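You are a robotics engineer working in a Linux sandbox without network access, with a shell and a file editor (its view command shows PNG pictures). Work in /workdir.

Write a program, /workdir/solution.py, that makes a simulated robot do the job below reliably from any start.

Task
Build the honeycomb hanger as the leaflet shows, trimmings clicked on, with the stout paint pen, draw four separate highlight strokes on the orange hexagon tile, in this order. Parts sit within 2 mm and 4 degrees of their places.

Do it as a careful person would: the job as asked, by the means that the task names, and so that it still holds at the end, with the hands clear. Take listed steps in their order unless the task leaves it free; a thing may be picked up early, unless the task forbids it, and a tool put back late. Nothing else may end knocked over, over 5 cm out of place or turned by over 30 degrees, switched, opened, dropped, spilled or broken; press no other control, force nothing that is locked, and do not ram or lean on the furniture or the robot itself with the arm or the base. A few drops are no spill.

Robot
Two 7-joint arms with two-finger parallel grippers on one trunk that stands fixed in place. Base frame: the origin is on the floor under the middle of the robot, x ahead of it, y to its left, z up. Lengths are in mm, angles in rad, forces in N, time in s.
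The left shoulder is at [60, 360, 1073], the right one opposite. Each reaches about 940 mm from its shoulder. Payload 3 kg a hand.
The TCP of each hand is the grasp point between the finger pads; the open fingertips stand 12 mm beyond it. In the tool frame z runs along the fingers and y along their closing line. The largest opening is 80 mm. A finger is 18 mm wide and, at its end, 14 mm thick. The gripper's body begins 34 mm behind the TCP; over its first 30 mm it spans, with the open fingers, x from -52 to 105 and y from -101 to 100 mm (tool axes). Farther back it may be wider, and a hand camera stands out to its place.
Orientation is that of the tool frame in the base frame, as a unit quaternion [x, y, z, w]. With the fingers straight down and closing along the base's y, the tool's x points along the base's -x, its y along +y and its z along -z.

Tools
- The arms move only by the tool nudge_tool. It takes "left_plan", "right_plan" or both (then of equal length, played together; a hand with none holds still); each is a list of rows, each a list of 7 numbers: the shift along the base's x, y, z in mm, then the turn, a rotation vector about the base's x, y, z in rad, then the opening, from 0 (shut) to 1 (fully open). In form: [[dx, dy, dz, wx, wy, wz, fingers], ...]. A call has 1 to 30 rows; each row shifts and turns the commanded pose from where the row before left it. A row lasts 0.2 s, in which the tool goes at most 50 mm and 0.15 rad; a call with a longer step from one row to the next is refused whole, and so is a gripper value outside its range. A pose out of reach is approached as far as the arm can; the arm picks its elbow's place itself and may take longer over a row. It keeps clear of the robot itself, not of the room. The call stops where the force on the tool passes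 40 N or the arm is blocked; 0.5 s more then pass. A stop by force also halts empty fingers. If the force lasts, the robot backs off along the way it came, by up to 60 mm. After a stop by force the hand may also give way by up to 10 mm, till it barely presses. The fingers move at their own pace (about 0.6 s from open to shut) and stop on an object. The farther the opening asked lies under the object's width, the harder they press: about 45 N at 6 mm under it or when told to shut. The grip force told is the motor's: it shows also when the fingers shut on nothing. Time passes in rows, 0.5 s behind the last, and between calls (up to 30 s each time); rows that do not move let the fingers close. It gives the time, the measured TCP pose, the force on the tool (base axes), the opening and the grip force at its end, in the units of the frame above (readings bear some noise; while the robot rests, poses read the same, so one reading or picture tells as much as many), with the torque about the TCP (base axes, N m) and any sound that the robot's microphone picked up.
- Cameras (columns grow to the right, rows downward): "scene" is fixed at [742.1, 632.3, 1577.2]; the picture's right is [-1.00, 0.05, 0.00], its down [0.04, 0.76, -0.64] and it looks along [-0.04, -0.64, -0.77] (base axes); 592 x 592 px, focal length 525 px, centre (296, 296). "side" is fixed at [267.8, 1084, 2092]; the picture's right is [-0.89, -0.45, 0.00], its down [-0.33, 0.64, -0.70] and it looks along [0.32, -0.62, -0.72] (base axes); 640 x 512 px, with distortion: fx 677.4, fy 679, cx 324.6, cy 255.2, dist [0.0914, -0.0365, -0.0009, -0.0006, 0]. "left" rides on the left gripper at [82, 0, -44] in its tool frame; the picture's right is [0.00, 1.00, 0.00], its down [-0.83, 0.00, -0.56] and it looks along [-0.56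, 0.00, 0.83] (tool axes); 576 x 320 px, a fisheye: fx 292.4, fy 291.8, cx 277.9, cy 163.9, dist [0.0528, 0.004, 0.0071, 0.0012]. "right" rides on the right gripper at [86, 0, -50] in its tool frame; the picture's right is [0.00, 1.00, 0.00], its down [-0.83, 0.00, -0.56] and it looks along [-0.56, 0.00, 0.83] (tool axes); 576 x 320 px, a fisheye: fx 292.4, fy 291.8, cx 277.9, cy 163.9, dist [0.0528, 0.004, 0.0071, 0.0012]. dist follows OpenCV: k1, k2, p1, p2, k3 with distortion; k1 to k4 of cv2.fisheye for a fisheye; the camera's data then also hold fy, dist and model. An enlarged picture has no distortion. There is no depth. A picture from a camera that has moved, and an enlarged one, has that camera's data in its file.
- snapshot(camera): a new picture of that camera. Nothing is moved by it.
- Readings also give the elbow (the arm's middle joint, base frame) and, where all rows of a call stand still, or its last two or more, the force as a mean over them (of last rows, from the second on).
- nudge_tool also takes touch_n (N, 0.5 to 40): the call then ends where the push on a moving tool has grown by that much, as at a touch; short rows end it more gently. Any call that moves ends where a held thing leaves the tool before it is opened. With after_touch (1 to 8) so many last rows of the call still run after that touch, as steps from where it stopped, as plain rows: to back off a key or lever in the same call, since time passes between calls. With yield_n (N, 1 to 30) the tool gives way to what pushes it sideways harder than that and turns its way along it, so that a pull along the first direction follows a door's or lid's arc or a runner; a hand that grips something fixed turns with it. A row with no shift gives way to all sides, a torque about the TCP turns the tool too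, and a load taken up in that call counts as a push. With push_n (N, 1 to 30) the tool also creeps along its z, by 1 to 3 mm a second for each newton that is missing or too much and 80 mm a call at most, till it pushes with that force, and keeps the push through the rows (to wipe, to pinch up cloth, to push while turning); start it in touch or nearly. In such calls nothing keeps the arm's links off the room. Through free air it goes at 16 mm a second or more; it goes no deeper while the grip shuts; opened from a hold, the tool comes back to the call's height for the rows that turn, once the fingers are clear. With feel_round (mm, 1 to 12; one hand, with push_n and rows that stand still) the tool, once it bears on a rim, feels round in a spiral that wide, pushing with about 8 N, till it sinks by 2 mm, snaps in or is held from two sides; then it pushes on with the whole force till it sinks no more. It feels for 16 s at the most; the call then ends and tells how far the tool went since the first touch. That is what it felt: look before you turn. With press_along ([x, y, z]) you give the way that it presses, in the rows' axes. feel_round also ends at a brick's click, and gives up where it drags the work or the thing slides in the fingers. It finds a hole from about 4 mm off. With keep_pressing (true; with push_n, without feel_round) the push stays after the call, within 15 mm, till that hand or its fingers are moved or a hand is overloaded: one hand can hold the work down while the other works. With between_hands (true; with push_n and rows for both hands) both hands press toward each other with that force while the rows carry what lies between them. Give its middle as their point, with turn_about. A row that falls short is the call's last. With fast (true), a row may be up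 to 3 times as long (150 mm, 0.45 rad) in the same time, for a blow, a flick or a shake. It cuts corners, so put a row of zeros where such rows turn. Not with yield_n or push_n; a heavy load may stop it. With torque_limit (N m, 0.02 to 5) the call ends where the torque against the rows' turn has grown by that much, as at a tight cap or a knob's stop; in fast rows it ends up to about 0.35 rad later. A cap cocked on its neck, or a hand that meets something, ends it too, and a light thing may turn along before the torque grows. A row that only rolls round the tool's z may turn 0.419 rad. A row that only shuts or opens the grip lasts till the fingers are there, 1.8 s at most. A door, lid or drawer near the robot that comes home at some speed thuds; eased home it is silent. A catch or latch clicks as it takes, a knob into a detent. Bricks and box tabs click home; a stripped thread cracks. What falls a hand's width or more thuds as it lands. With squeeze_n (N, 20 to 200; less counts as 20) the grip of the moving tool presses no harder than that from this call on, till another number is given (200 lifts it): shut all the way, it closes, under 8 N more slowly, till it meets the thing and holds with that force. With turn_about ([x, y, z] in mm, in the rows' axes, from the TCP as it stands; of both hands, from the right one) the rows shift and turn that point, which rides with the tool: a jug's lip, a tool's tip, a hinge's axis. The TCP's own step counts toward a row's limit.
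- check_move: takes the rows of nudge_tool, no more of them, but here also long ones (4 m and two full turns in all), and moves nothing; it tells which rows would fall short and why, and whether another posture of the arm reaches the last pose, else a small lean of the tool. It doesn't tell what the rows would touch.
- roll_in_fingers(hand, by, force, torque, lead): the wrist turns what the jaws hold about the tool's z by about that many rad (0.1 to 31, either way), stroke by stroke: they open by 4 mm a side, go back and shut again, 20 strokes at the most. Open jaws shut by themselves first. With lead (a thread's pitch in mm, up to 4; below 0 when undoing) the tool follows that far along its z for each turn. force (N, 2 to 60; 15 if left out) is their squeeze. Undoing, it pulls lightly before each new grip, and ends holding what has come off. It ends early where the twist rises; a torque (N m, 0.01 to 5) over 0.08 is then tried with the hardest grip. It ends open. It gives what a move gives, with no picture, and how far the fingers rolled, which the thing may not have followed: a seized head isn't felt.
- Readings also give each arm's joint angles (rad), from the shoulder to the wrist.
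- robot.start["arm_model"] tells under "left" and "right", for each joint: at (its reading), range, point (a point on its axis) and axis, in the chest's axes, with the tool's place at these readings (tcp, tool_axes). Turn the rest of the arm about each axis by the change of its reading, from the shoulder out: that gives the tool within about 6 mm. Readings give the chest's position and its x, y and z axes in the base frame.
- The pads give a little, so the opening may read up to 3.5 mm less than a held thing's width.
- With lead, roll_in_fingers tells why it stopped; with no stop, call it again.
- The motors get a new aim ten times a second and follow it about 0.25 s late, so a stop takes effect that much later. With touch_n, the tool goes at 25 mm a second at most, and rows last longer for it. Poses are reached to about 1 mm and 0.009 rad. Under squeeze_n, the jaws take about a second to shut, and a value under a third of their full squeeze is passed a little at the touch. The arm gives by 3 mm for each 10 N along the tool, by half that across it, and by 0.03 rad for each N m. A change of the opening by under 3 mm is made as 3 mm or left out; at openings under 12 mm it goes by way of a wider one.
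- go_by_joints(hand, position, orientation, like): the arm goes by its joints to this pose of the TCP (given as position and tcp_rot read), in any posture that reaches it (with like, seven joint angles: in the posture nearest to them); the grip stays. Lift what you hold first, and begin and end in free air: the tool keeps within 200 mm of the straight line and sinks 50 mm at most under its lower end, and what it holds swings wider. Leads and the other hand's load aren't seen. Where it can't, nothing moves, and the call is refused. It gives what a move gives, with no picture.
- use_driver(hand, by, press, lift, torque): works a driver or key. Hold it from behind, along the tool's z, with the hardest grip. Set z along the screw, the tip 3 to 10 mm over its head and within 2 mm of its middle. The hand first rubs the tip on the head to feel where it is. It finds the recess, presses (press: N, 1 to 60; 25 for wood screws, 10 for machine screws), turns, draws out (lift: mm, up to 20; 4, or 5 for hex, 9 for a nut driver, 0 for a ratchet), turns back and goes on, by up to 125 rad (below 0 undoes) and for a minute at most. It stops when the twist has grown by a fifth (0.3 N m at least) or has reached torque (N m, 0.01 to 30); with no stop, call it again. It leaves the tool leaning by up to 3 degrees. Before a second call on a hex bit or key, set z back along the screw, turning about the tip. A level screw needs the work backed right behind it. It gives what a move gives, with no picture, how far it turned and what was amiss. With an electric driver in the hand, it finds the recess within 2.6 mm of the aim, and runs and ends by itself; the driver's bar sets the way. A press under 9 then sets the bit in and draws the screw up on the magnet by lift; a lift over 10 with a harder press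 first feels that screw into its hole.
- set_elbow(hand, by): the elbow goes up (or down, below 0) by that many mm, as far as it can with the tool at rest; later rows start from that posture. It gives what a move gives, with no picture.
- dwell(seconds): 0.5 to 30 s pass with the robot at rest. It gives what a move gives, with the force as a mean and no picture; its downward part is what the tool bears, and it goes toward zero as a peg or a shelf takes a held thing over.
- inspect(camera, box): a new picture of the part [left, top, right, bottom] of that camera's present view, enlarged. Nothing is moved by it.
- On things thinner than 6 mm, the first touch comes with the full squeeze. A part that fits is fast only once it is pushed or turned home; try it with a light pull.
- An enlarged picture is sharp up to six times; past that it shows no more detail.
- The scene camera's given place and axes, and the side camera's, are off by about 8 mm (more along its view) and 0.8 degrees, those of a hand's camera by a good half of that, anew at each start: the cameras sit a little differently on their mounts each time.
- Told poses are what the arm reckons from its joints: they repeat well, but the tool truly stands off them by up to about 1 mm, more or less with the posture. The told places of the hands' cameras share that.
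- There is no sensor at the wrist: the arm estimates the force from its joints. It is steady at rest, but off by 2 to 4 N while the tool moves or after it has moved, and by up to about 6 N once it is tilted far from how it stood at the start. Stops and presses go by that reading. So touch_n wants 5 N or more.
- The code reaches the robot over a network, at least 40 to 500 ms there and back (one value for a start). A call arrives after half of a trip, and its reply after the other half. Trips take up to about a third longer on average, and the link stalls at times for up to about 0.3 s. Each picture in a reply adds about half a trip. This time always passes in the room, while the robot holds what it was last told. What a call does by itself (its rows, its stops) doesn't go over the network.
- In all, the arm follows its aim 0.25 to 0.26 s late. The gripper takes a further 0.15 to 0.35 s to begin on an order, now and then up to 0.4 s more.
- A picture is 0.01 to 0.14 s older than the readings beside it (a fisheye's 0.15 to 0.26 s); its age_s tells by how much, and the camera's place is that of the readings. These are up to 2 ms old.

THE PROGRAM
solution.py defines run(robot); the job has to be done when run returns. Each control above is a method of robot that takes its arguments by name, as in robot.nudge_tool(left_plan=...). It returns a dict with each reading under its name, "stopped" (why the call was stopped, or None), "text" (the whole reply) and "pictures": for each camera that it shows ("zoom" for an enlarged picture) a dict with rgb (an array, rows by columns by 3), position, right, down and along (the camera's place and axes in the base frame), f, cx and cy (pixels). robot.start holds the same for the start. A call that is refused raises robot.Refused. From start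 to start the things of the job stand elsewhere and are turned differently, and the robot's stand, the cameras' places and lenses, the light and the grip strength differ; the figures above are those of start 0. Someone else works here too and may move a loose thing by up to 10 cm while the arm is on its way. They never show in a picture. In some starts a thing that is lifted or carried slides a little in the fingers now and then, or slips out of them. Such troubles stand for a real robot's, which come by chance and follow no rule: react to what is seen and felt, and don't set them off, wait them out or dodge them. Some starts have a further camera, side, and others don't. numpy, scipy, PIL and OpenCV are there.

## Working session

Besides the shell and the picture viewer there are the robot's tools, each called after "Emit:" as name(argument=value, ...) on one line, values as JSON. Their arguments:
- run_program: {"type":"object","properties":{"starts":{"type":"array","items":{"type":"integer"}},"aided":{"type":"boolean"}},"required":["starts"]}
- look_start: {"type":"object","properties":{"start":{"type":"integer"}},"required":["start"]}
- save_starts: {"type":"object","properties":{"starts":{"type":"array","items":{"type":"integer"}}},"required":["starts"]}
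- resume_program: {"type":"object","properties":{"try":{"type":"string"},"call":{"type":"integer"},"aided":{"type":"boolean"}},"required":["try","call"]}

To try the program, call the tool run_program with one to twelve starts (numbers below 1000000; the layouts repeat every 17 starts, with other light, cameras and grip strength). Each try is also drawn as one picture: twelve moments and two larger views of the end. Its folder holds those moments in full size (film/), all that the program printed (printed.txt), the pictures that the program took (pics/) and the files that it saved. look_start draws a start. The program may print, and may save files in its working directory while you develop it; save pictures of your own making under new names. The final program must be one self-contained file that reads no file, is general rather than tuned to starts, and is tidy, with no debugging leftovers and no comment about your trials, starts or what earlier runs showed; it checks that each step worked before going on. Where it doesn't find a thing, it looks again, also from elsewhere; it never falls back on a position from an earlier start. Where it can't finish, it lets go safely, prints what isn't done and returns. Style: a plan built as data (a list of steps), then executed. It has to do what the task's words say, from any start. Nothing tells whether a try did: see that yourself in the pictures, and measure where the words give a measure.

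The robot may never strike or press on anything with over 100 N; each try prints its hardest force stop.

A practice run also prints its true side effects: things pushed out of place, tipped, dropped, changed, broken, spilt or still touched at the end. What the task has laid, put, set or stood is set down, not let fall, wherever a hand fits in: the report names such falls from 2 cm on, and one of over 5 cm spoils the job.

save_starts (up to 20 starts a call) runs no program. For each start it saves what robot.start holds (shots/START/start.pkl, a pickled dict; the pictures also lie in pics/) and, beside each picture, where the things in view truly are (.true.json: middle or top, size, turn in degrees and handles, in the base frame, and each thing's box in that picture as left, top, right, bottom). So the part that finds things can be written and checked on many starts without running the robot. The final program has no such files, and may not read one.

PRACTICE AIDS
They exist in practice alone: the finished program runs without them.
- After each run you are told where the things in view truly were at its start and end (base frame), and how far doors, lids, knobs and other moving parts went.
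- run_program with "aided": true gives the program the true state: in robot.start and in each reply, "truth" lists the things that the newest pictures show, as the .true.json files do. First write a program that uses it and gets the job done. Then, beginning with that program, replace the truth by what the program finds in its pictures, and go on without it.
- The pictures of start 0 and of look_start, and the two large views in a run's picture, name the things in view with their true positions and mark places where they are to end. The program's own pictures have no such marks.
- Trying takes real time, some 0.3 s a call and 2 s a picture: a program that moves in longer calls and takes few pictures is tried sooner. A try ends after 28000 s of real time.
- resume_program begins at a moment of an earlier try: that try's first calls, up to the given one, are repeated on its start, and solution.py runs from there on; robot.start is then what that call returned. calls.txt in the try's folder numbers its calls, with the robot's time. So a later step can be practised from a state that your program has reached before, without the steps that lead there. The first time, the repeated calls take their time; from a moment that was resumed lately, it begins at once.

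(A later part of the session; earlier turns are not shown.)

```bash
cd /workdir && cat dev/p7_job.py
```

```text
# --------------------------------------------------------------------------- the work

LIFTS = (42.0, 62.0, 92.0, 150.0)   # heights above the table at which a load may be carried, the lowest first
# Where a hole is tried for its peg, along and across the line of sight; the camera judges distance least well.
PEG_SEARCH = [(0, 0), (0, 0), (1.3, 0), (-1.3, 0), (0, 1.2), (0, -1.2), (2.5, 0), (-2.5, 0)]
PRESSES = ((32, 0.8), (40, 0.8), (40, 2.5))     # the force and the step of each press on a trimming
# The strokes run along the orange tile's x; they lie at these y.
STROKES, STROKE_LENGTH = (4.0, -4.0, -12.0, -20.0), 25.0
NIB_DEPTHS = (1.6, 2.4, 3.2, 3.2)   # how far past its touch the pen is aimed; the arm's give turns that into a push


class Load:
    """A thing in a hand: its pose in the tool's axes, and the stance in which it was taken."""

    def __init__(self, name, hold, T):
        self.name, self.hand, self.grip, self.origin = name, hold.hand, hold.grip, hold.hand.stance
        self.held = inv(self.hand.tool) @ T
        self.width = self.gap = self.hand.gap
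        self.stowable = name == "pen"

    def pose(self):
        return self.hand.tool @ self.held

    def shape(self):
        squeezed = self.name == "bow" and self.gap < 13
        return bow_shape(round(self.gap + 1, 1) / 16) if squeezed else KINDS[self.name].shape

    def gone(self):
        """Whether the fingers have closed on nothing."""
        if abs(self.hand.gap - self.gap) > 0.4 or "left the tool" in str(self.hand.stopped):
            self.hand.settle_grip()
            self.gap = self.hand.gap
        return self.gap < min(0.5 * self.width, 6)

    def stance_at(self, point, stance):
        """A stance with this one's heading and tilt that brings the thing to the point."""
        return stance + np.r_[point - (tool_pose(stance) @ self.held)[:3, 3], 0, 0]

    def stance_for(self, T):
        """The stance that brings the thing to this pose, upright as far as the hand can make it."""
        return self.stance_at(T[:3, 3], self.hand.wound(stance_of(T @ inv(self.held))))


class Job(Scout):
    """The actions that the plan is made of."""

    def __init__(self, robot):
        super().__init__(robot)
        self.lost = set()       # the things that have to be found again
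        self.placed = {}        # for each part, the hand and the stance that put it on its seat
        self.clicked = set()
        self.begun = set()      # the strokes that the pen has started on
        self.stand_trail = []   # the places from which the pen's stand was shifted

    # ----- taking and shifting

    def find_again(self, hand, name):
        """Looks for a thing that is not where it was thought to be."""
        if not (name in self.fallen and self.sight_fallen(hand, name, KINDS[name].middle(self.bench.at[name]))):
            self.search({"stand" if name == "pen" and name not in self.fallen else name})

    def take(self, name, hold):
        """Grips a thing, looking at it on the way.  Tells whether it still lay as the hold was meant for."""
        hand, grip, stance = hold.hand, hold.grip, hold.stance
        askew = self.bench.askew(name)
        self.travel(hand, raised(stance, HOVER), grip.gap())
        for height, shift in ((HOVER, 14), (0, 5)):
            if not self.sight(hand, name, shift, 0.25):
                if askew and not height:
                    break
                self.find_again(hand, name)
                return False
            stance = hand.wound(grip.stance(self.bench.at[name]))
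            stance[2] += max(0, self.bench.height - 0.5 - apply(self.bench.at[name], KINDS[name].shape.points)[:, 2].min())
            blockers = self.bench.in_the_way(hand.balls(stance, grip.gap()), self.bench.group(name), 0)
            if norm(stance[:2] - hold.stance[:2]) > 10 or height and (blockers - hold.blockers or askew != self.bench.askew(name)):
                return False
            if height:
                self.follow(hand, raised(stance, 30))
            if height or norm(stance[:2] - hand.tool[:2, 3]) > 1.5 or abs(stance[3] - hand.stance[3]) > 2 * DEG:
                arrived = hand.move(stance, step=4, rest=3, touch_n=10)
                if not arrived and norm(hand.tool[:3, 3] - stance[:3]) > (5 if askew else 2.5):
                    self.bench.shunned.append(stance)
                    raise Trouble(f"the fingers do not get down to the {KINDS[name].title}")
        hand.grip(0)
        loosely = grip.rough or askew or name == "bow"
        if not (6 < hand.gap < grip.gap() - 3 if loosely else -3.5 < hand.gap - grip.width < 2):
            self.bench.shunned.append(stance)
            self.let_go(hand, grip.gap())
            raise Trouble(f"the fingers did not close on the {KINDS[name].title}")
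        return True

    def let_go(self, hand, gap):
        hand.grip(gap)
        self.load = None
        self.follow(hand, raised(hand.stance, 10), raised(hand.stance, HOVER), step=15, rest=3)

    def shift(self, move):
        """Slides a thing over the table, or lifts it a little on the way, and sees where it ends."""
        name, hand, grip = move.name, move.hold.hand, move.hold.grip
        if not self.take(name, move.hold):
            return
        load, askew = Load(name, move.hold, self.bench.at[name]), self.bench.askew(name)
        goal = hand.wound(grip.landing(self.bench.at[name], move.goal))
        if not askew:
            goal[2] = load.origin[2]
        top = max(goal[2], load.origin[2]) + move.lift + 0.5
        if not hand.move(at_height(load.origin, top), at_height(goal, top), step=15):
            goal = at_height(hand.stance, goal[2])
        if move.lift and not load.gone():
            hand.move(raised(goal, -4), step=3, touch_n=8)
        elif not load.gone():
            hand.move(goal, step=4, rest=2)
        if KINDS[name].tumbles and (grip.rough or load.gone()):
            self.fallen.add(name)
        T = load.pose()
        self.bench.put(name, T if askew else pose(*T[:2, 3], self.bench.height, yaw_of(T)))
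        self.lost.add(name)
        self.let_go(hand, grip.gap())
        if askew or load.gap < 6 or not self.sight(hand, name, 25 if grip.rough else 12, np.pi if grip.rough or name == "stand" else 0.3):
            self.find_again(hand, name)
        self.lost.discard(name)

    def make_way(self, move):
        """Shifts a thing, and remembers from where if it is the pen's stand."""
        if move.name == "stand":
            self.stand_trail.append(self.bench.at["stand"])
        self.shift(move)

    def bring_frame(self):
        for _ in range(10):
            move = self.planner.frame_move()
            if move is None:
                return
            self.make_way(move)
            if move.name == "frame" and norm(self.bench.at["frame"][:2, 3] - move.goal[:2, 3]) < 10:
                return
        raise Trouble("the frame could not be brought within reach")

    def fetch(self, name):
        """Takes a part so that it can be mounted, first shifting what it takes.  Gives the stance for placing it."""
        for _ in range(14):
            if not self.bench.askew(name) and not self.planner.placings(name):
                self.bring_frame()
            pair = self.planner.mounting(name)
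            if pair is None:
                move = self.planner.way_for(name)
                if move is None:
                    break
                self.make_way(move)
            elif self.take(name, pair[0]):
                self.take_up(name, pair[0])
                return pair[1].stance
        raise Trouble(f"the {KINDS[name].title} could not be taken")

    def take_up(self, name, hold):
        self.load = Load(name, hold, self.bench.at[name])
        self.bench.forget(name)
        self.fallen.discard(name)
        self.measure_load()

    def check_load(self):
        if self.load.gone():
            raise Trouble(f"the {KINDS[self.load.name].title} slipped out of the fingers")

    def measure_load(self):
        """Finds how the load sits in the fingers, where it may have slid."""
        self.check_load()
        load = self.load
        view = self.picture(load.hand, load.name, load.pose(), 6)
        found = self.fit(load.hand, load.name, load.pose(), 4, 0.15, (0.7, 0.02), view)
        for enough, slide in ((0.78, 8), (CONVINCING, 24)):
            if found.quality < enough:
                loose = self.fit(load.hand, load.name, load.pose(), 8, 0.3, (slide, 0.15), view)
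                found = max(found, loose, key=lambda sighting: sighting.quality)
        if found.quality < CONVINCING:
            raise Trouble(f"the {KINDS[load.name].title} does not sit right in the fingers")
        load.held = inv(load.hand.tool) @ found.pose

    def carry(self, goal):
        load, hand = self.load, self.load.hand
        ground = hand.stance[2] - load.pose()[2, 3] + self.bench.height
        way = self.planner.route(hand, hand.stance, goal, ground + np.array(LIFTS), load.gap, (load.name, load.held))
        self.follow(hand, *way, step=20, rest=3)

    def approach(self, hand, stance):
        """Comes down on a stance in stages, each of which makes up for the miss of the one before."""
        for height, step in ((6, 2.5), (3, 1.5), (0, 1.5)):
            self.follow(hand, raised(stance, height), step=step, rest=2)

    def lower(self, hand, stance, force, step=1.2):
        """Goes down towards a stance till it meets that force.  Gives how far above the stance it stays."""
        hand.move(raised(stance, -3 - 0.7 * force), step=step, touch_n=force)
        if self.load:
            self.check_load()
        return hand.tool[2, 3] - stance[2]

    # ----- mounting

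    def sight_frame(self, hand, name):
        """Looks at the frame round a part's seat."""
        view = hand.look(apply(self.bench.seat(name), ring(75, 0)))
        if not (self.sight(hand, "frame", 5, 0.05, view=view) or self.sight(hand, "frame", 25, 0.3)):
            self.lost.add("frame")
            raise Trouble("the frame is not where it was")

    def line_up(self):
        """Looks at the load and the frame.  Gives the stance that puts the load on its seat."""
        load = self.load
        self.measure_load()
        self.sight_frame(load.hand, load.name)
        seat, period = self.bench.seat(load.name), KINDS[load.name].period
        turn = wrap(yaw_of(seat) - yaw_of(load.pose()), period) if period else 0
        return load.stance_for(pose(*seat[:3, 3], yaw_of(load.pose()) + turn))

    def thread(self):
        """Slips the load over its peg and down to its seat.  Gives the stance of the seat."""
        load, hand = self.load, self.load.hand
        peg = PEG_TOP - SEATS[load.name][2, 3]
        for tried, offset in enumerate(PEG_SEARCH):
            goal = self.line_up()
            goal[:2] += apply(pose(yaw=goal[3]), [*offset, 0])[:2]
            self.approach(hand, raised(goal, peg + 2.5))
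            if self.lower(hand, goal, 8) < (2.2 if load.name in POCKETS and not tried else 3.3):
                return goal
            self.follow(hand, at_height(hand.stance, goal[2] + peg + 11), step=5, rest=3)
        raise Trouble(f"the {KINDS[load.name].title} does not go onto its peg")

    def place(self, name):
        """Fetches a part and leaves it on its peg; a trimming is pushed as hard as the grip allows."""
        placing = self.fetch(name)
        hand, gap, clicks = self.load.hand, self.load.grip.gap(), self.load.hand.clicks
        self.carry(raised(placing, PEG_TOP + 9 - SEATS[name][2, 3]))
        goal = self.thread()
        if name in PEGS and hand.clicks == clicks:
            self.lower(hand, goal, 15, step=0.6)
        if name in PEGS and hand.clicks > clicks:
            self.clicked.add(name)
        self.bench.fasten(name)
        self.placed[name] = (hand, goal)
        self.let_go(hand, gap)

    def seated(self, name, turn):
        """Looks, if need be from other sides too, whether a part sits on its seat and within that turn."""
        kind = KINDS[name]
        proud = 1.5 if name in PEGS and name not in self.clicked else 0
        for hand, stance in [self.placed[name]] + [(hold.hand, hold.stance) for hold in self.planner.placings(name)[:2]]:
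            self.hover(hand, stance)
            self.sight_frame(hand, name)
            seat = self.bench.seat(name) @ pose(z=proud)
            found = self.fit(hand, name, seat, 4, 0.15, (0.6, 0.03))
            miss = inv(seat) @ found.pose
            if (found.quality > CONVINCING and norm(miss[:2, 3]) < 2 and abs(miss[2, 3]) < 2.5 and lean_of(miss) < 4 * DEG
                    and (not kind.period or abs(wrap(yaw_of(miss), kind.period)) < turn)):
                return True
        return False

    def hover(self, hand, stance):
        if norm(hand.stance[:3] - raised(stance, HOVER)[:3]) > 15 or abs(hand.stance[3] - stance[3]) > 0.2:
            self.travel(hand, raised(stance, HOVER), 40)

    def press_home(self, name):
        """Presses on the top of a trimming with the shut fingers till it clicks."""
        hand, stance = self.placed[name]
        for force, step in PRESSES:
            clicks = hand.clicks
            self.hover(hand, stance)
            top = np.r_[apply(self.bench.seat(name), [0, 0, KINDS[name].height + FINGERTIP]), stance[3], 0]
            self.follow(hand, raised(top, 20), gap=0, rest=5)
            self.follow(hand, raised(top, 5), step=5)
            self.lower(hand, top, force, step)
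            if hand.clicks > clicks:
                self.clicked.add(name)
            self.follow(hand, raised(top, 20), step=5)
            self.follow(hand, raised(stance, HOVER), gap=40, rest=4)
            if name in self.clicked:
                return
            self.sight_frame(hand, name)
        raise Trouble(f"the {KINDS[name].title} does not click")

    def mount(self, name):
        if name not in self.bench.mounted:
            self.place(name)
        if name not in self.clicked and not self.seated(name, 2.8 * DEG):
            self.bench.unfasten(name)
            self.fallen.add(name)
            self.lost.add(name)
            raise Trouble(f"the {KINDS[name].title} does not sit right on its peg")
        if name in PEGS:
            if name not in self.clicked:
                self.press_home(name)
            if not self.seated(name, 4.5 * DEG):
                raise Trouble(f"the {KINDS[name].title} clicked on, but is not seen in its place")

    # ----- drawing

    def fetch_pen(self):
        """Takes the pen out of its stand and carries it to the orange tile."""
        for _ in range(6):
            pair = self.planner.drawing()
            if pair is None:
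                self.bring_frame()
            elif self.take("pen", pair[0]):
                hand = pair[0].hand
                self.take_up("pen", pair[0])
                self.follow(hand, raised(hand.stance, STAND_HEIGHT + 14 - PEN_FOOT), step=10)
                self.carry(raised(pair[1].stance, 24))
                return
        raise Trouble("the pen could not be taken")

    def nib_stance(self, x, y):
        """The stance that brings the nib to a point of the orange tile's face."""
        point = apply(self.bench.at["orange"], [x, y, TILE_HEIGHT])
        return self.load.stance_for(pose(*point, yaw_of(self.load.pose())))

    def view_tile(self):
        """Holds the pen where it hides none of the strokes, and looks at it and at the orange tile."""
        hand = self.load.hand
        stance = raised(self.nib_stance(0, 8 if unit(hand.stance[3]) @ self.bench.at["orange"][:2, 1] > 0 else -24), 24)
        self.follow(hand, at_height(hand.stance, stance[2]), stance, step=10, rest=3)
        self.measure_load()
        self.sight_frame(hand, "orange")
        view = self.picture(hand, "orange", self.bench.at["orange"], 4)
        found = self.fit(hand, "orange", self.bench.at["orange"], 4, 0.1, view=view)
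        if found.quality < CONVINCING:
            raise Trouble("the orange tile is not seen on its seat")
        self.bench.put("orange", levelled(found.pose))
        return view

    def painted(self, view, y):
        """Whether the tile shows white along a stroke."""
        strip = box(np.linspace(-0.38, 0.38, 40) * STROKE_LENGTH, y + np.linspace(-2.5, 2.5, 21), [TILE_HEIGHT])
        rgb = view.sample(view.rgb, view.pixels(apply(self.bench.at["orange"], strip).reshape(40, 21, 3)))
        return np.mean(np.any(rgb[..., 2] > 0.55 * rgb[..., 0], axis=1)) > 0.8

    def draw(self, y):
        if self.load is None:
            self.return_pen()
            self.fetch_pen()
            if self.painted(self.view_tile(), y) and y in self.begun:
                return
        hand = self.load.hand
        for depth in NIB_DEPTHS:
            start, end = (self.nib_stance(side * STROKE_LENGTH / 2, y) for side in (-1, 1))
            self.follow(hand, at_height(start, hand.stance[2]), raised(start, 12), step=10)
            self.approach(hand, raised(start, 3))
            touch = self.lower(hand, start, 5, step=0.6)
            if abs(touch) < 2.5:
                self.begun.add(y)
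                hand.move(raised(start, touch - depth), raised(start, touch - depth), raised(end, touch - depth),
                          raised(end, touch - depth), raised(end, touch + 8), step=1.5)
                self.check_load()
            if self.painted(self.view_tile(), y) and y in self.begun:
                return
        raise Trouble("the pen leaves no stroke")

    def pick_up_pen(self):
        """Takes the fallen pen so that it can be stood up, first shifting it if need be."""
        for _ in range(10):
            hold = self.planner.standing_up()
            if hold is None:
                move = self.planner.way_for("pen")
                if move is None:
                    break
                self.make_way(move)
            elif self.take("pen", hold):
                return self.take_up("pen", hold)
        raise Trouble("the fallen pen could not be picked up")

    def return_pen(self):
        """Stands the pen in its stand, from the hand or from where it fell."""
        if self.load is None and self.bench.askew("pen"):
            self.pick_up_pen()
        if self.load is None:
            return
        load, hand = self.load, self.load.hand
        clear = STAND_HEIGHT + 2 - PEN_FOOT
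        for _ in range(5):
            hold = self.planner.stowing(hand, np.arctan2(-load.held[0, 2], -load.held[2, 2]))
            if hold is None:
                break
            self.carry(load.stance_at(apply(self.bench.at["stand"], [0, 0, STAND_HEIGHT + 16]), hold.stance))
            self.measure_load()
            if not self.sight(hand, "stand", 14, 0.25):
                self.search({"stand"})
                continue
            goal = load.stance_for(pose(*apply(self.bench.at["stand"], [0, 0, PEN_FOOT]), yaw_of(load.pose())))
            self.approach(hand, raised(goal, clear))
            if self.lower(hand, goal, 8, step=2) < 5:
                self.bench.put("pen", load.pose())
                self.let_go(hand, load.grip.gap())
                if self.sight(hand, "pen", 5, 0):
                    return
                self.lost.add("stand")
                raise Trouble("the pen is not seen in its stand")
            self.follow(hand, raised(goal, clear + 14), step=5, rest=3)
        raise Trouble("the pen does not go into its stand")

    def restore_stand(self):
        """Slides the pen's stand back the way it came, if it had to make way."""
        spots = sorted(box(range(-15, 16, 15), range(-15, 16, 15), [0]), key=norm)
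        for _ in range(3 * len(self.stand_trail)):
            while self.stand_trail and norm(self.bench.at["stand"][:2, 3] - self.stand_trail[-1][:2, 3]) < 25:
                self.stand_trail.pop()
            move = self.stand_trail and self.planner.shift_to("stand", [pose(*spot) @ self.stand_trail[-1] for spot in spots])
            if not move:
                break
            self.shift(move)
        if self.stand_trail:
            raise Trouble("the pen stand could not be put back")

    # ----- troubles

    def set_down(self):
        """Puts the load back where it came from."""
        load, hand = self.load, self.load.hand
        if load.stowable:
            load.stowable = False
            return self.return_pen()
        self.carry(raised(load.origin, STAND_HEIGHT + 14 if load.name == "pen" else 20))
        self.lower(hand, load.origin, 8, step=2)
        self.lose()
        self.let_go(hand, load.grip.gap())

    def lose(self):
        """Notes that the load is out of the hand, and has to be looked for."""
        self.bench.put(self.load.name, self.load.pose())
        self.lost.add(self.load.name)
        self.fallen.add(self.load.name)
        self.load = None

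    def clear_hands(self):
        """Leaves both hands empty and well above the table."""
        if self.load and self.load.gone():
            print(f"the {KINDS[self.load.name].title} fell")
            self.lose()
        elif self.load:
            self.set_down()
        for hand in self.hands:
            if hand.stance[2] < self.bench.height + TRAVEL - 5:
                self.follow(hand, at_height(hand.stance, self.bench.height + TRAVEL), step=15)

    def attempt(self, step):
        """Does a step.  After a trouble it clears the hands, finds again what may have moved, and tries anew."""
        for tried in range(TRIES):
            try:
                if tried:
                    self.clear_hands()
                    self.search(self.lost)
                    self.lost = set()
                step.action(self, *step.arguments)
                return True
            except (Trouble, self.robot.Refused) as trouble:
                print(f"{step.text}: {trouble}")
        return False

    def withdraw(self):
        self.clear_hands()
        for hand in self.hands:
            self.park(hand)


# --------------------------------------------------------------------------- the plan

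class Step(NamedTuple):
    text: str
    action: Callable
    arguments: tuple = ()


TRIES = 7
PLAN = [
    Step("take the hands out of the view", Job.withdraw),
    Step("find the parts", Job.survey),
    Step("bring the frame within reach", Job.bring_frame),
    *(Step(f"lay the {KINDS[name].title} into the frame", Job.mount, (name,)) for name in ("orange", "white", "teal")),
    *(Step(f"click the {KINDS[name].title} on", Job.mount, (name,)) for name in ("bead", "sunflower", "bee", "bow")),
    *(Step(f"draw stroke {k}", Job.draw, (y,)) for k, y in enumerate(STROKES, 1)),
    Step("put the pen back", Job.return_pen),
    Step("put the pen stand back", Job.restore_stand),
]
LEAVE = Step("let go and clear the hands", Job.withdraw)


def run(robot):
    job = Job(robot)
    left = list(itertools.dropwhile(job.attempt, PLAN))
    if not job.attempt(LEAVE):
        left.append(LEAVE)
    print("not done: " + "; ".join(step.text for step in left) if left else "done")
```

```bash
cd /workdir && cat dev/dbg.py dev/build.sh; cat tmp/c2.py tmp/replay.py tmp/f3.py; ls runs; ls tmp
```

```text
import pickle as _pk, sys as _sys, time as _time
np.set_printoptions(precision=2, suppress=True, linewidth=160)
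_LOG = []
_NAMES={'honeycomb frame':'frame','teal hexagon tile':'teal','orange hexagon tile':'orange','white hexagon tile':'white','red bead':'bead','small sunflower':'sunflower','gingham bow':'bow','resin bee':'bee','stout paint pen':'pen','pen stand':'stand'}
_TRUTH = {}
_N = [0, 0.0]
def _truth(reply):
    for t in reply.get('truth') or ():
        if t['name'] in _NAMES:
            k=_NAMES[t['name']]; T=pose(t['centre'][0],t['centre'][1],t['foot_top_z'][0],t['yaw']*DEG)
            if k=='frame': T=T@pose(0,-19.3)
            if k=='bow': T=T@pose(0,11.7)
            _TRUTH[k]=(T,_N[0],t)
def _who(n=2, count=3):
    f=_sys._getframe(n); out=[]
    while f and len(out)<count:
        if f.f_code.co_name not in ('follow','move','play','rest','look','_look','_logged_look','call','_logged_fit','fit','<genexpr>'): out.append(f.f_code.co_name)
        f=f.f_back
    return '<'.join(out)
_DROPS=open('/workdir/dev/drops.txt').read().split(); _SEED=int(_DROPS.pop(0)) if _DROPS else 0
_TAPE=[]; _QUIET=[False]; _print=print
_OUT=[]
def print(*a,**k):
    line=' '.join(map(str,a)); _OUT.append(line)
    if not _QUIET[0] and not line.startswith(('#','   ')) and 'TEST:' not in line: _print(f'@{_N[0]}',line[:170])
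def _pack(rep): return {**rep,'pictures':{c:{**p,'rgb':cv2.imencode('.png',p['rgb'])[1]} for c,p in rep.get('pictures',{}).items()}}
def _unpack(rep): return {**rep,'pictures':{c:{**p,'rgb':cv2.imdecode(p['rgb'],1)} for c,p in rep['pictures'].items()}}
class _Spy:
    def __init__(self, robot):
        self.r=robot; self.start=robot.start; self.Refused=robot.Refused; self.old=[]
        if robot.start['t']>0:
            run_,n=open('/workdir/dev/resume.txt').read().split()
            tape=_pk.load(open(f'/workdir/runs/{run_}/tape.pkl','rb')); self.start=_unpack(tape[0][2]); self.old=tape[1:int(n)+1]
            assert abs(self.old[-1][2].get('t',robot.start['t'])-robot.start['t'])<1.5,(self.old[-1][2].get('t'),robot.start['t'])
        _TAPE.append(('start',{},_pack(self.start)))
    def __getattr__(self, name):
        fn=getattr(self.r,name)
        def call(**k):
            drop=False
            if name=='nudge_tool' and _DROPS:
                f=_sys._getframe(1); chain=[]; job=None
                while f:
                    chain.append(f.f_code.co_name)
                    if f.f_code.co_name=='carry': job=f.f_locals['self']
                    f=f.f_back
                key=job and job.load.name+('back' if 'return_pen' in chain else '')
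                side='left_plan' if 'left_plan' in k else 'right_plan'; rows=k[side]
                if key in _DROPS and len(rows)>8:
                    _DROPS.remove(key); rng=np.random.default_rng(int(abs(self.start['left_position'][0])*10)+len(_DROPS)+_SEED)
                    n=int(rng.integers(max(4,len(rows)//2-1),len(rows)-3)); rows=[list(r) for r in rows[:n+2]]
                    for r in rows[n-2:]: r[6]=min(1,(max(job.load.gap,15)+14)/80)
                    k={**k,side:rows}; drop=True
            if self.old:
                nm,k0,rep=self.old.pop(0); rep=_unpack(rep); _QUIET[0]=len(self.old)>1
                if nm!=name or repr(k0)[:60]!=repr(k)[:60]: _print('DIVERGED',_N[0]+1,nm,name)
            else: _QUIET[0]=False; rep=fn(**k)
            if drop: rep={**rep,'stopped':'TEST: the held thing left the tool'}
            _TAPE.append((name,k,_pack(rep))); _N[0]+=1; _N[1]=rep.get('t',_N[1]); _truth(rep)
            if name=='nudge_tool':
                side='left' if 'left_plan' in k else 'right'; rows=np.array(k[side+'_plan'])
                T=np.eye(4); T[:3,:3]=Rotation.from_quat(rep[side+'_tcp_rot']).as_matrix(); T[:3,3]=rep[side+'_position']; st=stance_of(T)
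                extra=[l for l in rep['text'].split('\n') if not l.startswith(('left_','right_','t:','chest','truth','left joints','right joints','stopped'))]
                print(f"#{_N[0]} t{_N[1]:.0f} {_who(1)} {side[0]} {len(rows)}r", {a:b for a,b in k.items() if 'plan' not in a} or '', '->', np.round(st[:3],1), np.round(st[3:]/DEG,1), 'gap',rep[side+'_finger_gap'],int(rep[side+'_grip_force']),'F',np.array(rep[side+'_force']), (rep['stopped'] or '').split('hand): ')[-1][:60].replace('the force on the tool changed by as much as was asked; the c','TOUCH'), ' '.join(extra)[:200])
            return rep
        return call
_look = Hand.look
def _logged_look(self, *a, **k):
    v = _look(self, *a, **k)
    _LOG.append(dict(hand=self.side, f=v.f, centre=v.centre, camera=v.camera, gap=self.gap, tool=v.tool, mount=self.mount, correction=self.correction.copy(), tag=_who(1), call=_N[0]))
    return v
Hand.look = _logged_look
_fit = Scout.fit
def _logged_fit(self, hand, name, guess, *a, **k):
    t0=_time.process_time(); g=_fit(self, hand, name, guess, *a, **k); e=_LOG[-1]
    e.update(name=name, guess=guess, args=a[:3], pose=g.pose, quality=g.quality, at=dict(self.bench.at))
    err=''
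    if name in _TRUTH and _TRUTH[name][1]==_N[0]:
        T=_TRUTH[name][0]; e['truth']=T; P=KINDS[name].period; R=pose(yaw=-stance_of(hand.tool)[3])[:3,:3]
        err=f"err(fwd,left,up) {R@(g.pose[:3,3]-T[:3,3])} {wrap(yaw_of(g.pose)-yaw_of(T),P)/DEG if P else 0:.1f}"
    print(f"#{_N[0]} L{len(_LOG)-1} {_who(1)} {hand.side[0]} {name} q{g.quality:.2f} n{g.count}", np.round(g.pose[:3,3],1), f"yaw{yaw_of(g.pose)/DEG:.1f} lean{lean_of(g.pose)/DEG:.1f} d{norm(g.pose[:3,3]-guess[:3,3]):.1f}", err, f"{_time.process_time()-t0:.1f}s")
    return g
Scout.fit = _logged_fit
_sf = Scout.sight_fallen
def _logged_sf(self, hand, name, point):
    t0=_time.process_time(); ok=_sf(self, hand, name, point); e=_LOG[-1]; T=self.bench.at.get(name) if ok else None; t=_TRUTH.get(name)
    e.update(name=name, point=point, pose=T, at=dict(self.bench.at), truth=t and t[2])
    print(f"#{_N[0]} L{len(_LOG)-1} FALLEN {_who(2)} {hand.side[0]} {name} at {np.round(point)}", ok and f"mid {np.round(KINDS[name].middle(T),1)} yaw{yaw_of(T)/DEG:.0f} lean{lean_of(T)/DEG:.0f}", 'true', t and t[1]==_N[0] and (t[2]['centre'],t[2]['yaw'],t[2].get('tilt'),t[2]['foot_top_z']), f"{_time.process_time()-t0:.1f}s")
    return ok
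Scout.sight_fallen = _logged_sf
_shift = Job.shift
def _logged_shift(self, m):
    print(f"   MOVE {m.name} {m.hold.hand.side} heading{m.hold.stance[3]/DEG:.0f} {m.hold.grip} lift{m.lift} -> {m.goal[:3,3]}"); _shift(self, m)
Job.shift = _logged_shift
_app = Job.approach
def _approach(self, hand, stance):
    _app(self, hand, stance); print('   approach miss', hand.tool[:3,3]-stance[:3], (stance_of(hand.tool)[3:]-hand.wound(stance)[3:]+np.pi)%(2*np.pi)/DEG-180, 'held', self.load.held[:3,3] if self.load else '')
Job.approach = _approach
_run = run
def run(robot):
    try: _run(_Spy(robot))
    finally:
        open('debug.txt','w').write('\n'.join(_OUT)+'\n')
        _pk.dump(_LOG, open('log.pkl', 'wb')); _pk.dump(_TAPE, open('tape.pkl', 'wb'))
#!/bin/bash
# usage: build.sh [extra files]
cd /workdir; cat dev/p[0-9]*_*.py "$@" > solution.py; python3 -c "import time;t=time.time();import solution;print('built',time.time()-t)"
import pickle,sys,cv2,numpy as np,glob,os
src=''.join(open(f).read() for f in sorted(glob.glob('/workdir/dev/p[0-9]*_*.py')))
exec(compile(src,'src','exec'),globals())
np.set_printoptions(precision=2,suppress=True,linewidth=160)
_c={}
def runlog(run):
    if run not in _c:
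        _c.clear(); d=glob.glob('/workdir/runs/'+run+'*')[0]; _c[run]=(pickle.load(open(d+'/log.pkl','rb')),pickle.load(open(d+'/tape.pkl','rb')))
    return _c[run]
def view_at(run,call):
    L,T=runlog(run); e=[e for e in L if e['call']==call][0]; p=dict(T[call][2]['pictures']['zoom']); p['rgb']=cv2.imdecode(p['rgb'],1)
    return View(p,e['tool'],e['camera'],[(finger_shape(e['gap']),e['tool'])]),e
def overlay(v,items,size=576):
    im=np.ascontiguousarray(v.rgb[...,::-1]).copy()
    for sh,T in items:
        for p in v.edges(sh,T)[0]: cv2.circle(im,tuple(np.round(p*16).astype(int)),12,(0,255,0),-1,cv2.LINE_AA,4)
    return cv2.resize(im,(int(im.shape[1]*size/im.shape[0]),size),interpolation=cv2.INTER_AREA)
def save(ims,cols=4):
    h=max(i.shape[0] for i in ims); w=max(i.shape[1] for i in ims); ims=[cv2.copyMakeBorder(i,0,h-i.shape[0],0,w-i.shape[1],0) for i in ims]
    cols=min(cols,len(ims)); ims+=[ims[0]*0]*(-len(ims)%cols)
    cv2.imwrite('/workdir/tmp/a.png',np.vstack([np.hstack(ims[k:k+cols]) for k in range(0,len(ims),cols)]))
def agreement(v,sh,T,others=(),size=576,crop=True):
    px,n,_,scale=v.edges(sh,T,others); off,found=v.nearest_edges(px,n,max(2,int(.5/scale.mean()))); ok=found&(abs(off*scale)<np.maximum(.35,1.1*scale))
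    lo=np.maximum(px.min(0)-15,0).astype(int); hi=(px.max(0)+15).astype(int); im=np.ascontiguousarray(v.rgb[lo[1]:hi[1],lo[0]:hi[0],::-1]); k=size/max(im.shape[:2]); im=cv2.resize(im,None,fx=k,fy=k,interpolation=cv2.INTER_CUBIC)
    for p,o in zip(px,ok): cv2.circle(im,tuple(np.round(((p-lo+.5)*k-.5)*16).astype(int)),20,(0,255,0) if o else (0,0,255),-1,cv2.LINE_AA,4)
    return im
"""replay(run, call): runs that try's own solution on its tape up to a call; gives the bench as plain data."""
import pickle,sys,glob,cv2,numpy as np,os
class Stop(BaseException): pass
def replay(run,call):
    d=glob.glob('/workdir/runs/'+run+'*')[0]; f=f'/workdir/tmp/state_{run}_{call}.pkl'
    if os.path.exists(f): return pickle.load(open(f,'rb'))
    src=open(d+'/solution.py').read().split('import pickle as _pk')[0]; G={'print':lambda *a:None}; exec(compile(src,'sol','exec'),G)
    tape=pickle.load(open(d+'/tape.pkl','rb')); un=lambda rep:{**rep,'pictures':{c:{**p,'rgb':cv2.imdecode(p['rgb'],1)} for c,p in rep['pictures'].items()}}
    class R:
        start=un(tape[0][2]); Refused=KeyError; n=0
        def __getattr__(s,name):
            def fn(**k):
                if s.n>=call: raise Stop
                s.n+=1; assert tape[s.n][0]==name; return un(tape[s.n][2])
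            return fn
    job=G['Job'](R())
    try: all(job.attempt(s) for s in G['PLAN']); job.attempt(G['LEAVE'])
    except Stop: pass
    st={k:v for k,v in vars(job.bench).items() if k!='tabulated'}; pickle.dump(st,open(f,'wb')); return st
def bench_of(run,call,G):
    b=G['Bench'](740); vars(b).update(replay(run,call)); return b
def hands_of(G):
    class R: start=pickle.load(open('/workdir/shots/0/start.pkl','rb'))
    return [G['Hand'](R,s) for s in('left','right')]
from c2 import *
import sys,time
class H:
    def __init__(s,v): s.v=v
    def camera(s): return s.v.camera
    def look(s,p): return s.v
def redo(run,call):
    v,e=view_at(run,call); S=Scout.__new__(Scout); S.bench=Bench(740); S.bench.leaflet=(pose(1500,0,740),100); S.bench.sides=[-2000,2000]
    S.bench.at={k:T for k,T in e['at'].items() if k!=e['name']}; q=[]; n=S.note
    S.note=lambda name,f,least: (q.append(f),n(name,f,least))[1]
    t=time.time(); ok=S.sight_fallen(H(v),e['name'],e['point']); T=S.bench.at.get(e['name'],q[0].pose); tr=e['truth']
    print(run,call,e['name'],ok,'q%.2f'%q[0].quality,KINDS[e['name']].middle(T),'lean %.0f'%(lean_of(T)/DEG),'true',tr and (tr['centre'],tr['tilt']),'%.1fs'%(time.time()-t))
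    return overlay(v,[(KINDS[e['name']].shape,q[0].pose)],380)
if __name__=='__main__':
    ims=[]
    for a in sys.argv[1:]:
        run,calls=a.split(':'); ims+=[redo(run,int(c)) for c in calls.split(',')]
    save(ims)
002_start1
003_start0
004_start0
005_start1
006_start1
007_start1
008_start17
008_start18
008_start19
008_start20
008_start21
008_start22
009_start23
009_start24
009_start25
009_start26
009_start27
009_start28
009_start29
009_start30
009_start31
009_start32
009_start33
010_start26
010_start27
010_start30
011_start36
012_start41
013_start41
014_start42
015_start42
016_start42
017_start42
018_start42
019_start42
020_start42
021_start42
022_start42
023_start42
024_start42
025_start42
026_start34
026_start35
026_start36
026_start37
026_start38
026_start41
027_start42
028_start17
028_start22
028_start26
028_start33
a.png
b.png
b1.py
b2.py
b3.py
b4.py
b5.py
b6.py
b7.py
bench0.pkl
bench1.pkl
bench10.pkl
bench11.pkl
bench12.pkl
bench13.pkl
bench14.pkl
bench15.pkl
bench16.pkl
bench2.pkl
bench3.pkl
bench4.pkl
bench5.pkl
bench6.pkl
bench7.pkl
bench8.pkl
bench9.pkl
bow.pkl
bowp.npy
bowviews.pkl
c2.py
cal1.pkl
cal2.pkl
cal2.py
charts.pkl
col.pkl
common.py
d1.py
f1.py
f2.py
f3.py
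fc.pkl
fing.py
fing2.py
fing3.py
fitframe.py
gfit.py
layouts.pkl
mont.py
p2.py
parts0.py
parts1.py
parts2.py
parts3.py
parts4.py
parts5.py
parts6.py
parts7.py
pic.py
plan1.py
plan2.py
plan3.py
pn.py
reach.py
replay.py
seg.py
seg2.py
spot.py
spot2.py
stale.py
state_028_start17_227.pkl
state_028_start26_382.pkl
v1.py
v2.py
v3.py
x1.pkl
x2.pkl
```

```bash
cd /workdir && sed -n '/^#5[5-9] /,/^#70 /p' runs/028_start17/debug.txt | cut -c1-260; echo ......; sed -n '/^#6[6-9] /,/^#78 /p' runs/028_start33/debug.txt | cut -c1-260
```

```text
#55 L25 sight<take<fetch l orange q0.90 n351 [657.2 121.1 739.7] yaw-85.5 lean0.2 d0.9 err(fwd,left,up) [ 0.2  -0.03 -0.26] 0.5 0.2s
#56 t84 grip<take<fetch l 5r  -> [657.6 121.6 755.6] [34.6 -0.1] gap 54.4 44 F [0.8 0.5 0.9]  
#57 L26 measure_load<take_up<fetch l orange q0.86 n272 [657.1 121.2 739.6] yaw-85.5 lean0.2 d1.6 err(fwd,left,up) [ 0.23  0.13 -0.4 ] -0.5 0.1s
#58 t88 carry<place<mount l 13r  -> [652.   -0.2 794.3] [-5.  -0.1] gap 54.4 45 F [0.9 0.9 0.7]  
#59 L27 measure_load<line_up<thread l orange q0.95 n273 [651.2  -0.2 778.4] yaw-125.1 lean0.2 d0.2 err(fwd,left,up) [ 0.21 -0.15 -0.59] -0.1 0.1s
#60 L28 sight<sight_frame<line_up l frame q0.96 n280 [680.2 -19.5 739.9] yaw-125.3 lean0.1 d0.2 err(fwd,left,up) [ 0.05 -0.6  -0.09] -0.3 0.1s
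#61 t90 approach<_approach<thread l 3r  -> [653.4   0.7 790.1] [-5.3  0.2] gap 54.4 45 F [1.2 0.6 0.7]  
#62 t91 approach<_approach<thread l 3r  -> [653.6  -0.5 786.7] [-5.3  0.2] gap 54.4 45 F [0.9 0.4 1.5]  
#63 t92 approach<_approach<thread l 3r  -> [653.2   0.6 784.1] [-5.3 -0.3] gap 54.4 44 F [1.3 0.2 1.8]  
   approach miss [ 0.01  0.56 -0.2 ] [-0.04 -0.31] held [ 0.78 -0.   15.89]
#64 t97 lower<thread<place l 26r {'touch_n': 8} -> [653.    0.7 762.9] [-5.3 -0.2] gap 54.4 44 F [0.2 2.  0.9] the force on the tool passed its limit at 40 N (the readings stops so far: 1, the hardest at 40 N
#65 t99 grip<let_go<place l 5r  -> [653.    0.7 762.9] [-5.3 -0.2] gap 68.4 0 F [0.5 1.9 1. ]  stops so far: 1, the hardest at 40 N
#66 t100 let_go<place<mount l 6r  -> [653.7   0.5 827.6] [-5.3 -0.2] gap 68.4 0 F [0.9 0.4 0.3]  stops so far: 1, the hardest at 40 N
#67 L29 sight<sight_frame<seated l frame q0.94 n549 [680.  -17.8 739.7] yaw-125.4 lean0.3 d1.7 err(fwd,left,up) [ 0.59 -0.14 -0.28] 0.6 0.1s
#68 L30 seated<mount<attempt l orange q0.99 n282 [652.1   1.8 746.1] yaw-125.2 lean0.2 d0.4 err(fwd,left,up) [ 0.13 -0.16  0.08] -0.2 0.1s
   MOVE white left heading-22 Grip(heading=5.235987755982989, width=55.3, tips=2.5, x=0.0, y=0.0, tilt=0.20943951023931956, rough=False) lift0 -> [810.   300.   739.72]
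#69 t102 travel<take<shift l 3r  -> [652.8   0.5 914.7] [-5.3 -0.2] gap 68.4 0 F [0.4 1.6 0.6]  stops so far: 1, the hardest at 40 N
#70 t106 travel<take<shift l 14r  -> [855.  299.2 822.6] [-22.1  12. ] gap 68.4 0 F [ 0.  -0.1  1.1]  stops so far: 1, the hardest at 40 N
......
#66 t109 thread<place<mount l 7r  -> [666.3 -14.9 792.2] [-118.6    0.7] gap 54.6 37 F [-1.8 -0.4 -0.2]  
#67 L29 measure_load<line_up<thread l orange q0.95 n275 [666.7 -14.  777.8] yaw1.6 lean0.3 d0.0 err(fwd,left,up) [ 0.14 -0.31  0.78] -0.4 0.1s
#68 L30 sight<sight_frame<line_up l frame q0.95 n377 [666.3  20.  740.9] yaw1.4 lean0.3 d0.2 err(fwd,left,up) [-0.29 -0.14  0.87] 0.4 0.1s
#69 t111 approach<_approach<thread l 2r  -> [667.7 -15.3 789.9] [-119.1    0.7] gap 54.6 37 F [-2.6  0.   2. ]  
#70 t113 approach<_approach<thread l 4r  -> [666.8 -15.  786.9] [-118.6    1. ] gap 54.6 38 F [0.  1.4 1.7]  
#71 t114 approach<_approach<thread l 4r  -> [666.2 -14.9 784.2] [-119.1    0.7] gap 54.6 37 F [-0.1  0.2  3.9]  
   approach miss [-0.57 -0.04  0.41] [-0.32 -0.05] held [ 1.17 -0.08 14.4 ]
#72 t120 lower<thread<place l 27r {'touch_n': 8} -> [666.5 -15.5 764.2] [-118.7    0.5] gap 54.6 38 F [-0.5  0.   2. ] TOUCH 
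#73 t121 grip<let_go<place l 5r  -> [666.3 -15.3 763.9] [-118.7    0.4] gap 60.4 0 F [-0.8  0.1  0.7] the force on the tool passed its limit at 40 N (the readings stops so far: 1, the hardest at 40 N
#74 t122 let_go<place<mount l 6r  -> [666.6 -15.1 829.7] [-118.7    0.4] gap 68.2 0 F [0.5 1.  1.2]  stops so far: 1, the hardest at 40 N
#75 L31 sight<sight_frame<seated l frame q0.94 n388 [666.5  20.3 741. ] yaw1.1 lean0.3 d0.4 err(fwd,left,up) [-1.09  0.78  1.04] 0.1 0.1s
#76 L32 seated<mount<attempt l orange q0.98 n278 [666.8 -14.  747.4] yaw1.1 lean1.5 d0.6 err(fwd,left,up) [ 0.09 -0.12  1.4 ] -0.9 0.2s
#77 t125 travel<take<fetch l 3r  -> [666.4 -15.1 915.3] [-118.5    0.4] gap 68.2 0 F [1.3 0.5 1.2]  stops so far: 1, the hardest at 40 N
#78 t128 travel<take<fetch l 12r  -> [648.3 258.8 820.4] [-110.4   -0.1] gap 68.2 0 F [0.9 0.9 1.7]  stops so far: 1, the hardest at 40 N
```

```bash
cd /workdir && for r in 028_start17 028_start22 028_start26 028_start33; do echo == $r; grep -v '^#\|^   ' runs/$r/debug.txt | cut -c1-200 | uniq -c; done
```

```text
== 028_start17
      1 lay the orange tile into the frame: the left hand did not get there (TEST: the held thing left the tool)
      1 the orange tile fell
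      1 lay the white tile into the frame: the left hand did not get there (TEST: the held thing left the tool)
      1 the white tile fell
      1 lay the teal tile into the frame: the right hand did not get there (TEST: the held thing left the tool)
      1 the teal tile fell
      1 click the red bead on: the left hand did not get there (TEST: the held thing left the tool)
      1 the red bead fell
      1 click the sunflower on: the right hand did not get there (TEST: the held thing left the tool)
      1 the sunflower fell
      6 click the sunflower on: the sunflower could not be taken
      1 not done: click the sunflower on; click the bee on; click the bow on; draw stroke 1; draw stroke 2; draw stroke 3; draw stroke 4; put the pen back; put the pen stand back
== 028_start22
      1 lay the orange tile into the frame: the left hand did not get there (TEST: the held thing left the tool)
      1 the orange tile fell
      1 lay the white tile into the frame: the left hand did not get there (TEST: the held thing left the tool)
      1 the white tile fell
      1 lay the teal tile into the frame: the right hand did not get there (TEST: the held thing left the tool)
      1 the teal tile fell
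      1 click the red bead on: the left hand did not get there (TEST: the held thing left the tool)
      1 the red bead fell
      1 click the sunflower on: the right hand did not get there (TEST: the held thing left the tool)
      1 the sunflower fell
      1 click the bee on: the left hand did not get there (TEST: the held thing left the tool)
      1 the bee fell
      6 click the bee on: the bee could not be taken
      1 not done: click the bee on; click the bow on; draw stroke 1; draw stroke 2; draw stroke 3; draw stroke 4; put the pen back; put the pen stand back
== 028_start26
      1 lay the orange tile into the frame: the left hand did not get there (TEST: the held thing left the tool)
      1 the orange tile fell
      1 lay the white tile into the frame: the left hand did not get there (TEST: the held thing left the tool)
      1 the white tile fell
      1 lay the teal tile into the frame: the right hand did not get there (TEST: the held thing left the tool)
      1 the teal tile fell
      1 click the red bead on: the left hand did not get there (TEST: the held thing left the tool)
      1 the red bead fell
      1 click the sunflower on: the right hand did not get there (TEST: the held thing left the tool)
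      1 the sunflower fell
      1 click the bee on: the left hand did not get there (TEST: the held thing left the tool)
      1 the bee fell
      1 click the bow on: the right hand did not get there (TEST: the held thing left the tool)
      1 the bow fell
      1 draw stroke 1: the right hand did not get there (TEST: the held thing left the tool)
      1 the pen fell
      6 draw stroke 1: the fallen pen could not be picked up
      1 not done: draw stroke 1; draw stroke 2; draw stroke 3; draw stroke 4; put the pen back; put the pen stand back
== 028_start33
      1 lay the orange tile into the frame: the left hand did not get there (TEST: the held thing left the tool)
      1 the orange tile fell
      1 lay the white tile into the frame: the left hand did not get there (TEST: the held thing left the tool)
      1 the white tile fell
      1 lay the teal tile into the frame: the right hand did not get there (TEST: the held thing left the tool)
      1 the teal tile fell
      1 click the red bead on: the left hand did not get there (TEST: the held thing left the tool)
      1 the red bead fell
      1 click the sunflower on: the right hand did not get there (TEST: the held thing left the tool)
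      1 the sunflower fell
      1 click the sunflower on: the fingers did not close on the sunflower
      5 click the sunflower on: the sunflower could not be taken
      1 not done: click the sunflower on; click the bee on; click the bow on; draw stroke 1; draw stroke 2; draw stroke 3; draw stroke 4; put the pen back; put the pen stand back
```

```bash
cd /workdir && sed -n '/^#4[0-9] /,/^#66 /p' runs/028_start33/debug.txt | cut -c1-230 | head -40; echo; grep -h "approach miss" runs/02[5-8]*/debug.txt | awk '{print $NF}' | tr -d ']' | tr '\n' ' '
```

```text
#40 t64 take<fetch<place l 9r {'touch_n': 10} -> [820.6 254.8 756.6] [-73.   -0.1] gap 68.9 0 F [-0.4 -0.5 -0.1]  
#41 L20 sight<take<fetch l orange q0.97 n351 [820.8 254.7 740.5] yaw-13.0 lean0.4 d1.2 err(fwd,left,up) [0.58 0.69 0.48] -0.0 0.1s
#42 t66 grip<take<fetch l 5r  -> [820.5 254.9 756.6] [-73.  -0.] gap 54.6 38 F [-0.5 -0.5  0.2]  
#43 L21 measure_load<take_up<fetch l orange q0.95 n273 [820.7 254.5 740.4] yaw-12.9 lean0.3 d0.2 err(fwd,left,up) [0.66 0.54 0.42] 0.1 0.1s
#44 t70 carry<place<mount l 15r  -> [704.6  52.8 798.8] [-62.3   0.1] gap 68.5 0 F [0.8 0.8 1.7] TEST: the held thing left the tool 
lay the orange tile into the frame: the left hand did not get there (TEST: the held thing left the tool)
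#45 t72 settle_grip<gone<clear_hands l 3r  -> [704.4  52.3 798.9] [-62.3   0.1] gap 0.0 25 F [0.6 1.2 1.4]  
#46 t74 settle_grip<gone<clear_hands l 3r  -> [704.4  52.3 798.9] [-62.3   0.1] gap 0.0 25 F [0.6 1.5 1.5]  
the orange tile fell
#47 t76 clear_hands<attempt<run l 8r  -> [704.4  52.2 915.4] [-62.3   0.1] gap 0.0 26 F [0.4 2.2 0.4]  
#48 t79 travel<overlook<search l 12r  -> [ 618.7  148.9 1090.6] [ 0.1 -0.3] gap 79.6 0 F [ 0.8 -0.7  1.2]  
#50 L23 FALLEN pick_out_fallen<search<attempt l orange at [738. 106. 740.] mid [733.5 107.9 746.4] yaw-0 lean0 true ([735.0, 109.0, 747.0], 0.0, 0, [740.0, 754.0]) 0.7s
#51 t86 travel<take<fetch l 22r  -> [734.2 107.6 822.5] [-120.3    0.1] gap 68.5 0 F [-1.8  1.   0.6]  
#52 L24 sight<take<fetch l orange q0.99 n351 [735.1 109.2 740.8] yaw-0.4 lean0.4 d2.5 err(fwd,left,up) [-0.25  0.01  0.8 ] -0.4 0.4s
#53 t88 take<fetch<place l 1r  -> [734.2 108.6 785.8] [-120.7    0.3] gap 68.5 0 F [0.2 0.2 0.2]  
#54 t90 take<fetch<place l 9r {'touch_n': 10} -> [735.2 108.8 755. ] [-120.7    0.3] gap 68.5 0 F [-0.1 -0.9  2.9]  
#55 L25 sight<take<fetch l orange q0.90 n351 [735.5 108.8 740.7] yaw-0.4 lean0.2 d1.7 err(fwd,left,up) [-0.12  0.53  0.74] -0.4 0.2s
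#56 t92 take<fetch<place l 2r {'touch_n': 10} -> [734.8 107.4 755.2] [-120.7    0.3] gap 68.5 0 F [0.7 0.3 3. ]  
#57 t94 grip<take<fetch l 5r  -> [734.8 107.4 755.1] [-120.7    0.3] gap 54.6 38 F [0.7 0.4 2.8]  
#58 L26 measure_load<take_up<fetch l orange q0.94 n275 [735.2 108.3 740.6] yaw-0.6 lean0.2 d1.9 err(fwd,left,up) [0.53 0.49 0.58] -0.6 0.1s
#59 t98 carry<place<mount l 13r  -> [666.2 -14.2 793.3] [-119.1    0.2] gap 54.6 37 F [0.4 1.1 1.1]  
#60 L27 measure_load<line_up<thread l orange q0.95 n275 [666.7 -13.2 778.9] yaw1.1 lean0.6 d0.2 err(fwd,left,up) [ 0.32 -0.11  0.89] 0.1 0.1s
#61 L28 sight<sight_frame<line_up l frame q0.97 n372 [666.3  20.2 741. ] yaw1.3 lean0.3 d1.1 err(fwd,left,up) [-0.89  0.56  0.99] 0.3 0.1s
#62 t100 approach<_approach<thread l 3r  -> [666.  -14.1 789.6] [-118.6    0.7] gap 54.6 37 F [0.4 1.5 2.4]  
#63 t101 approach<_approach<thread l 3r  -> [667.1 -14.2 786.6] [-119.1    0.7] gap 54.6 38 F [-0.9  1.5  2.1]  
#64 t102 approach<_approach<thread l 3r  -> [666.2 -15.1 784.2] [-118.6    0.7] gap 54.6 37 F [-1.5  1.4  1.5]  
   approach miss [-0.44 -0.43  0.28] [ 0.28 -0.07] held [ 1.16 -0.07 14.41]
#65 t107 lower<thread<place l 27r {'touch_n': 8} -> [666.7 -15.3 763.9] [-118.6    0.7] gap 54.6 37 F [-1.5  0.8  5.4] TOUCH 
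#66 t109 thread<place<mount l 7r  -> [666.3 -14.9 792.2] [-118.6    0.7] gap 54.6 37 F [-1.8 -0.4 -0.2]  

18.97 20.36 20.05 14.12 17.24 13.85 16.57 17.13 103.68  103.58 103.61 103.67 19.15 19.53 20.25 14.38 16.13 13.66 16.18 16.86 102.98 102.87  102.76 102.84 19.91 19.97 19.91 19.88 19.81 19.91 13.95 16.57 15.32 17.16 104.19 104.17 104.15 104.14 104.15 23.06 24.92 19.59 14.11 16.91 14.09  16.53  103.98 103.95 103.93 19.21  19.16 24.78 13.93 15.56 14.59  17.38 18.08 18.09 101.57 101.48   101.25 15.71 15.59 16.56 12.68 15.69 13.76 12.76 16.78 75.17 103.42 103.42 103.38 103.36 103.61 15.89 15.79 14.56 14.53   15.42 15.42 15.88 15.96 14.09 15.59 15.79    12.63  13.98 16.51 14.41  16.59 16.65 16.24  
```

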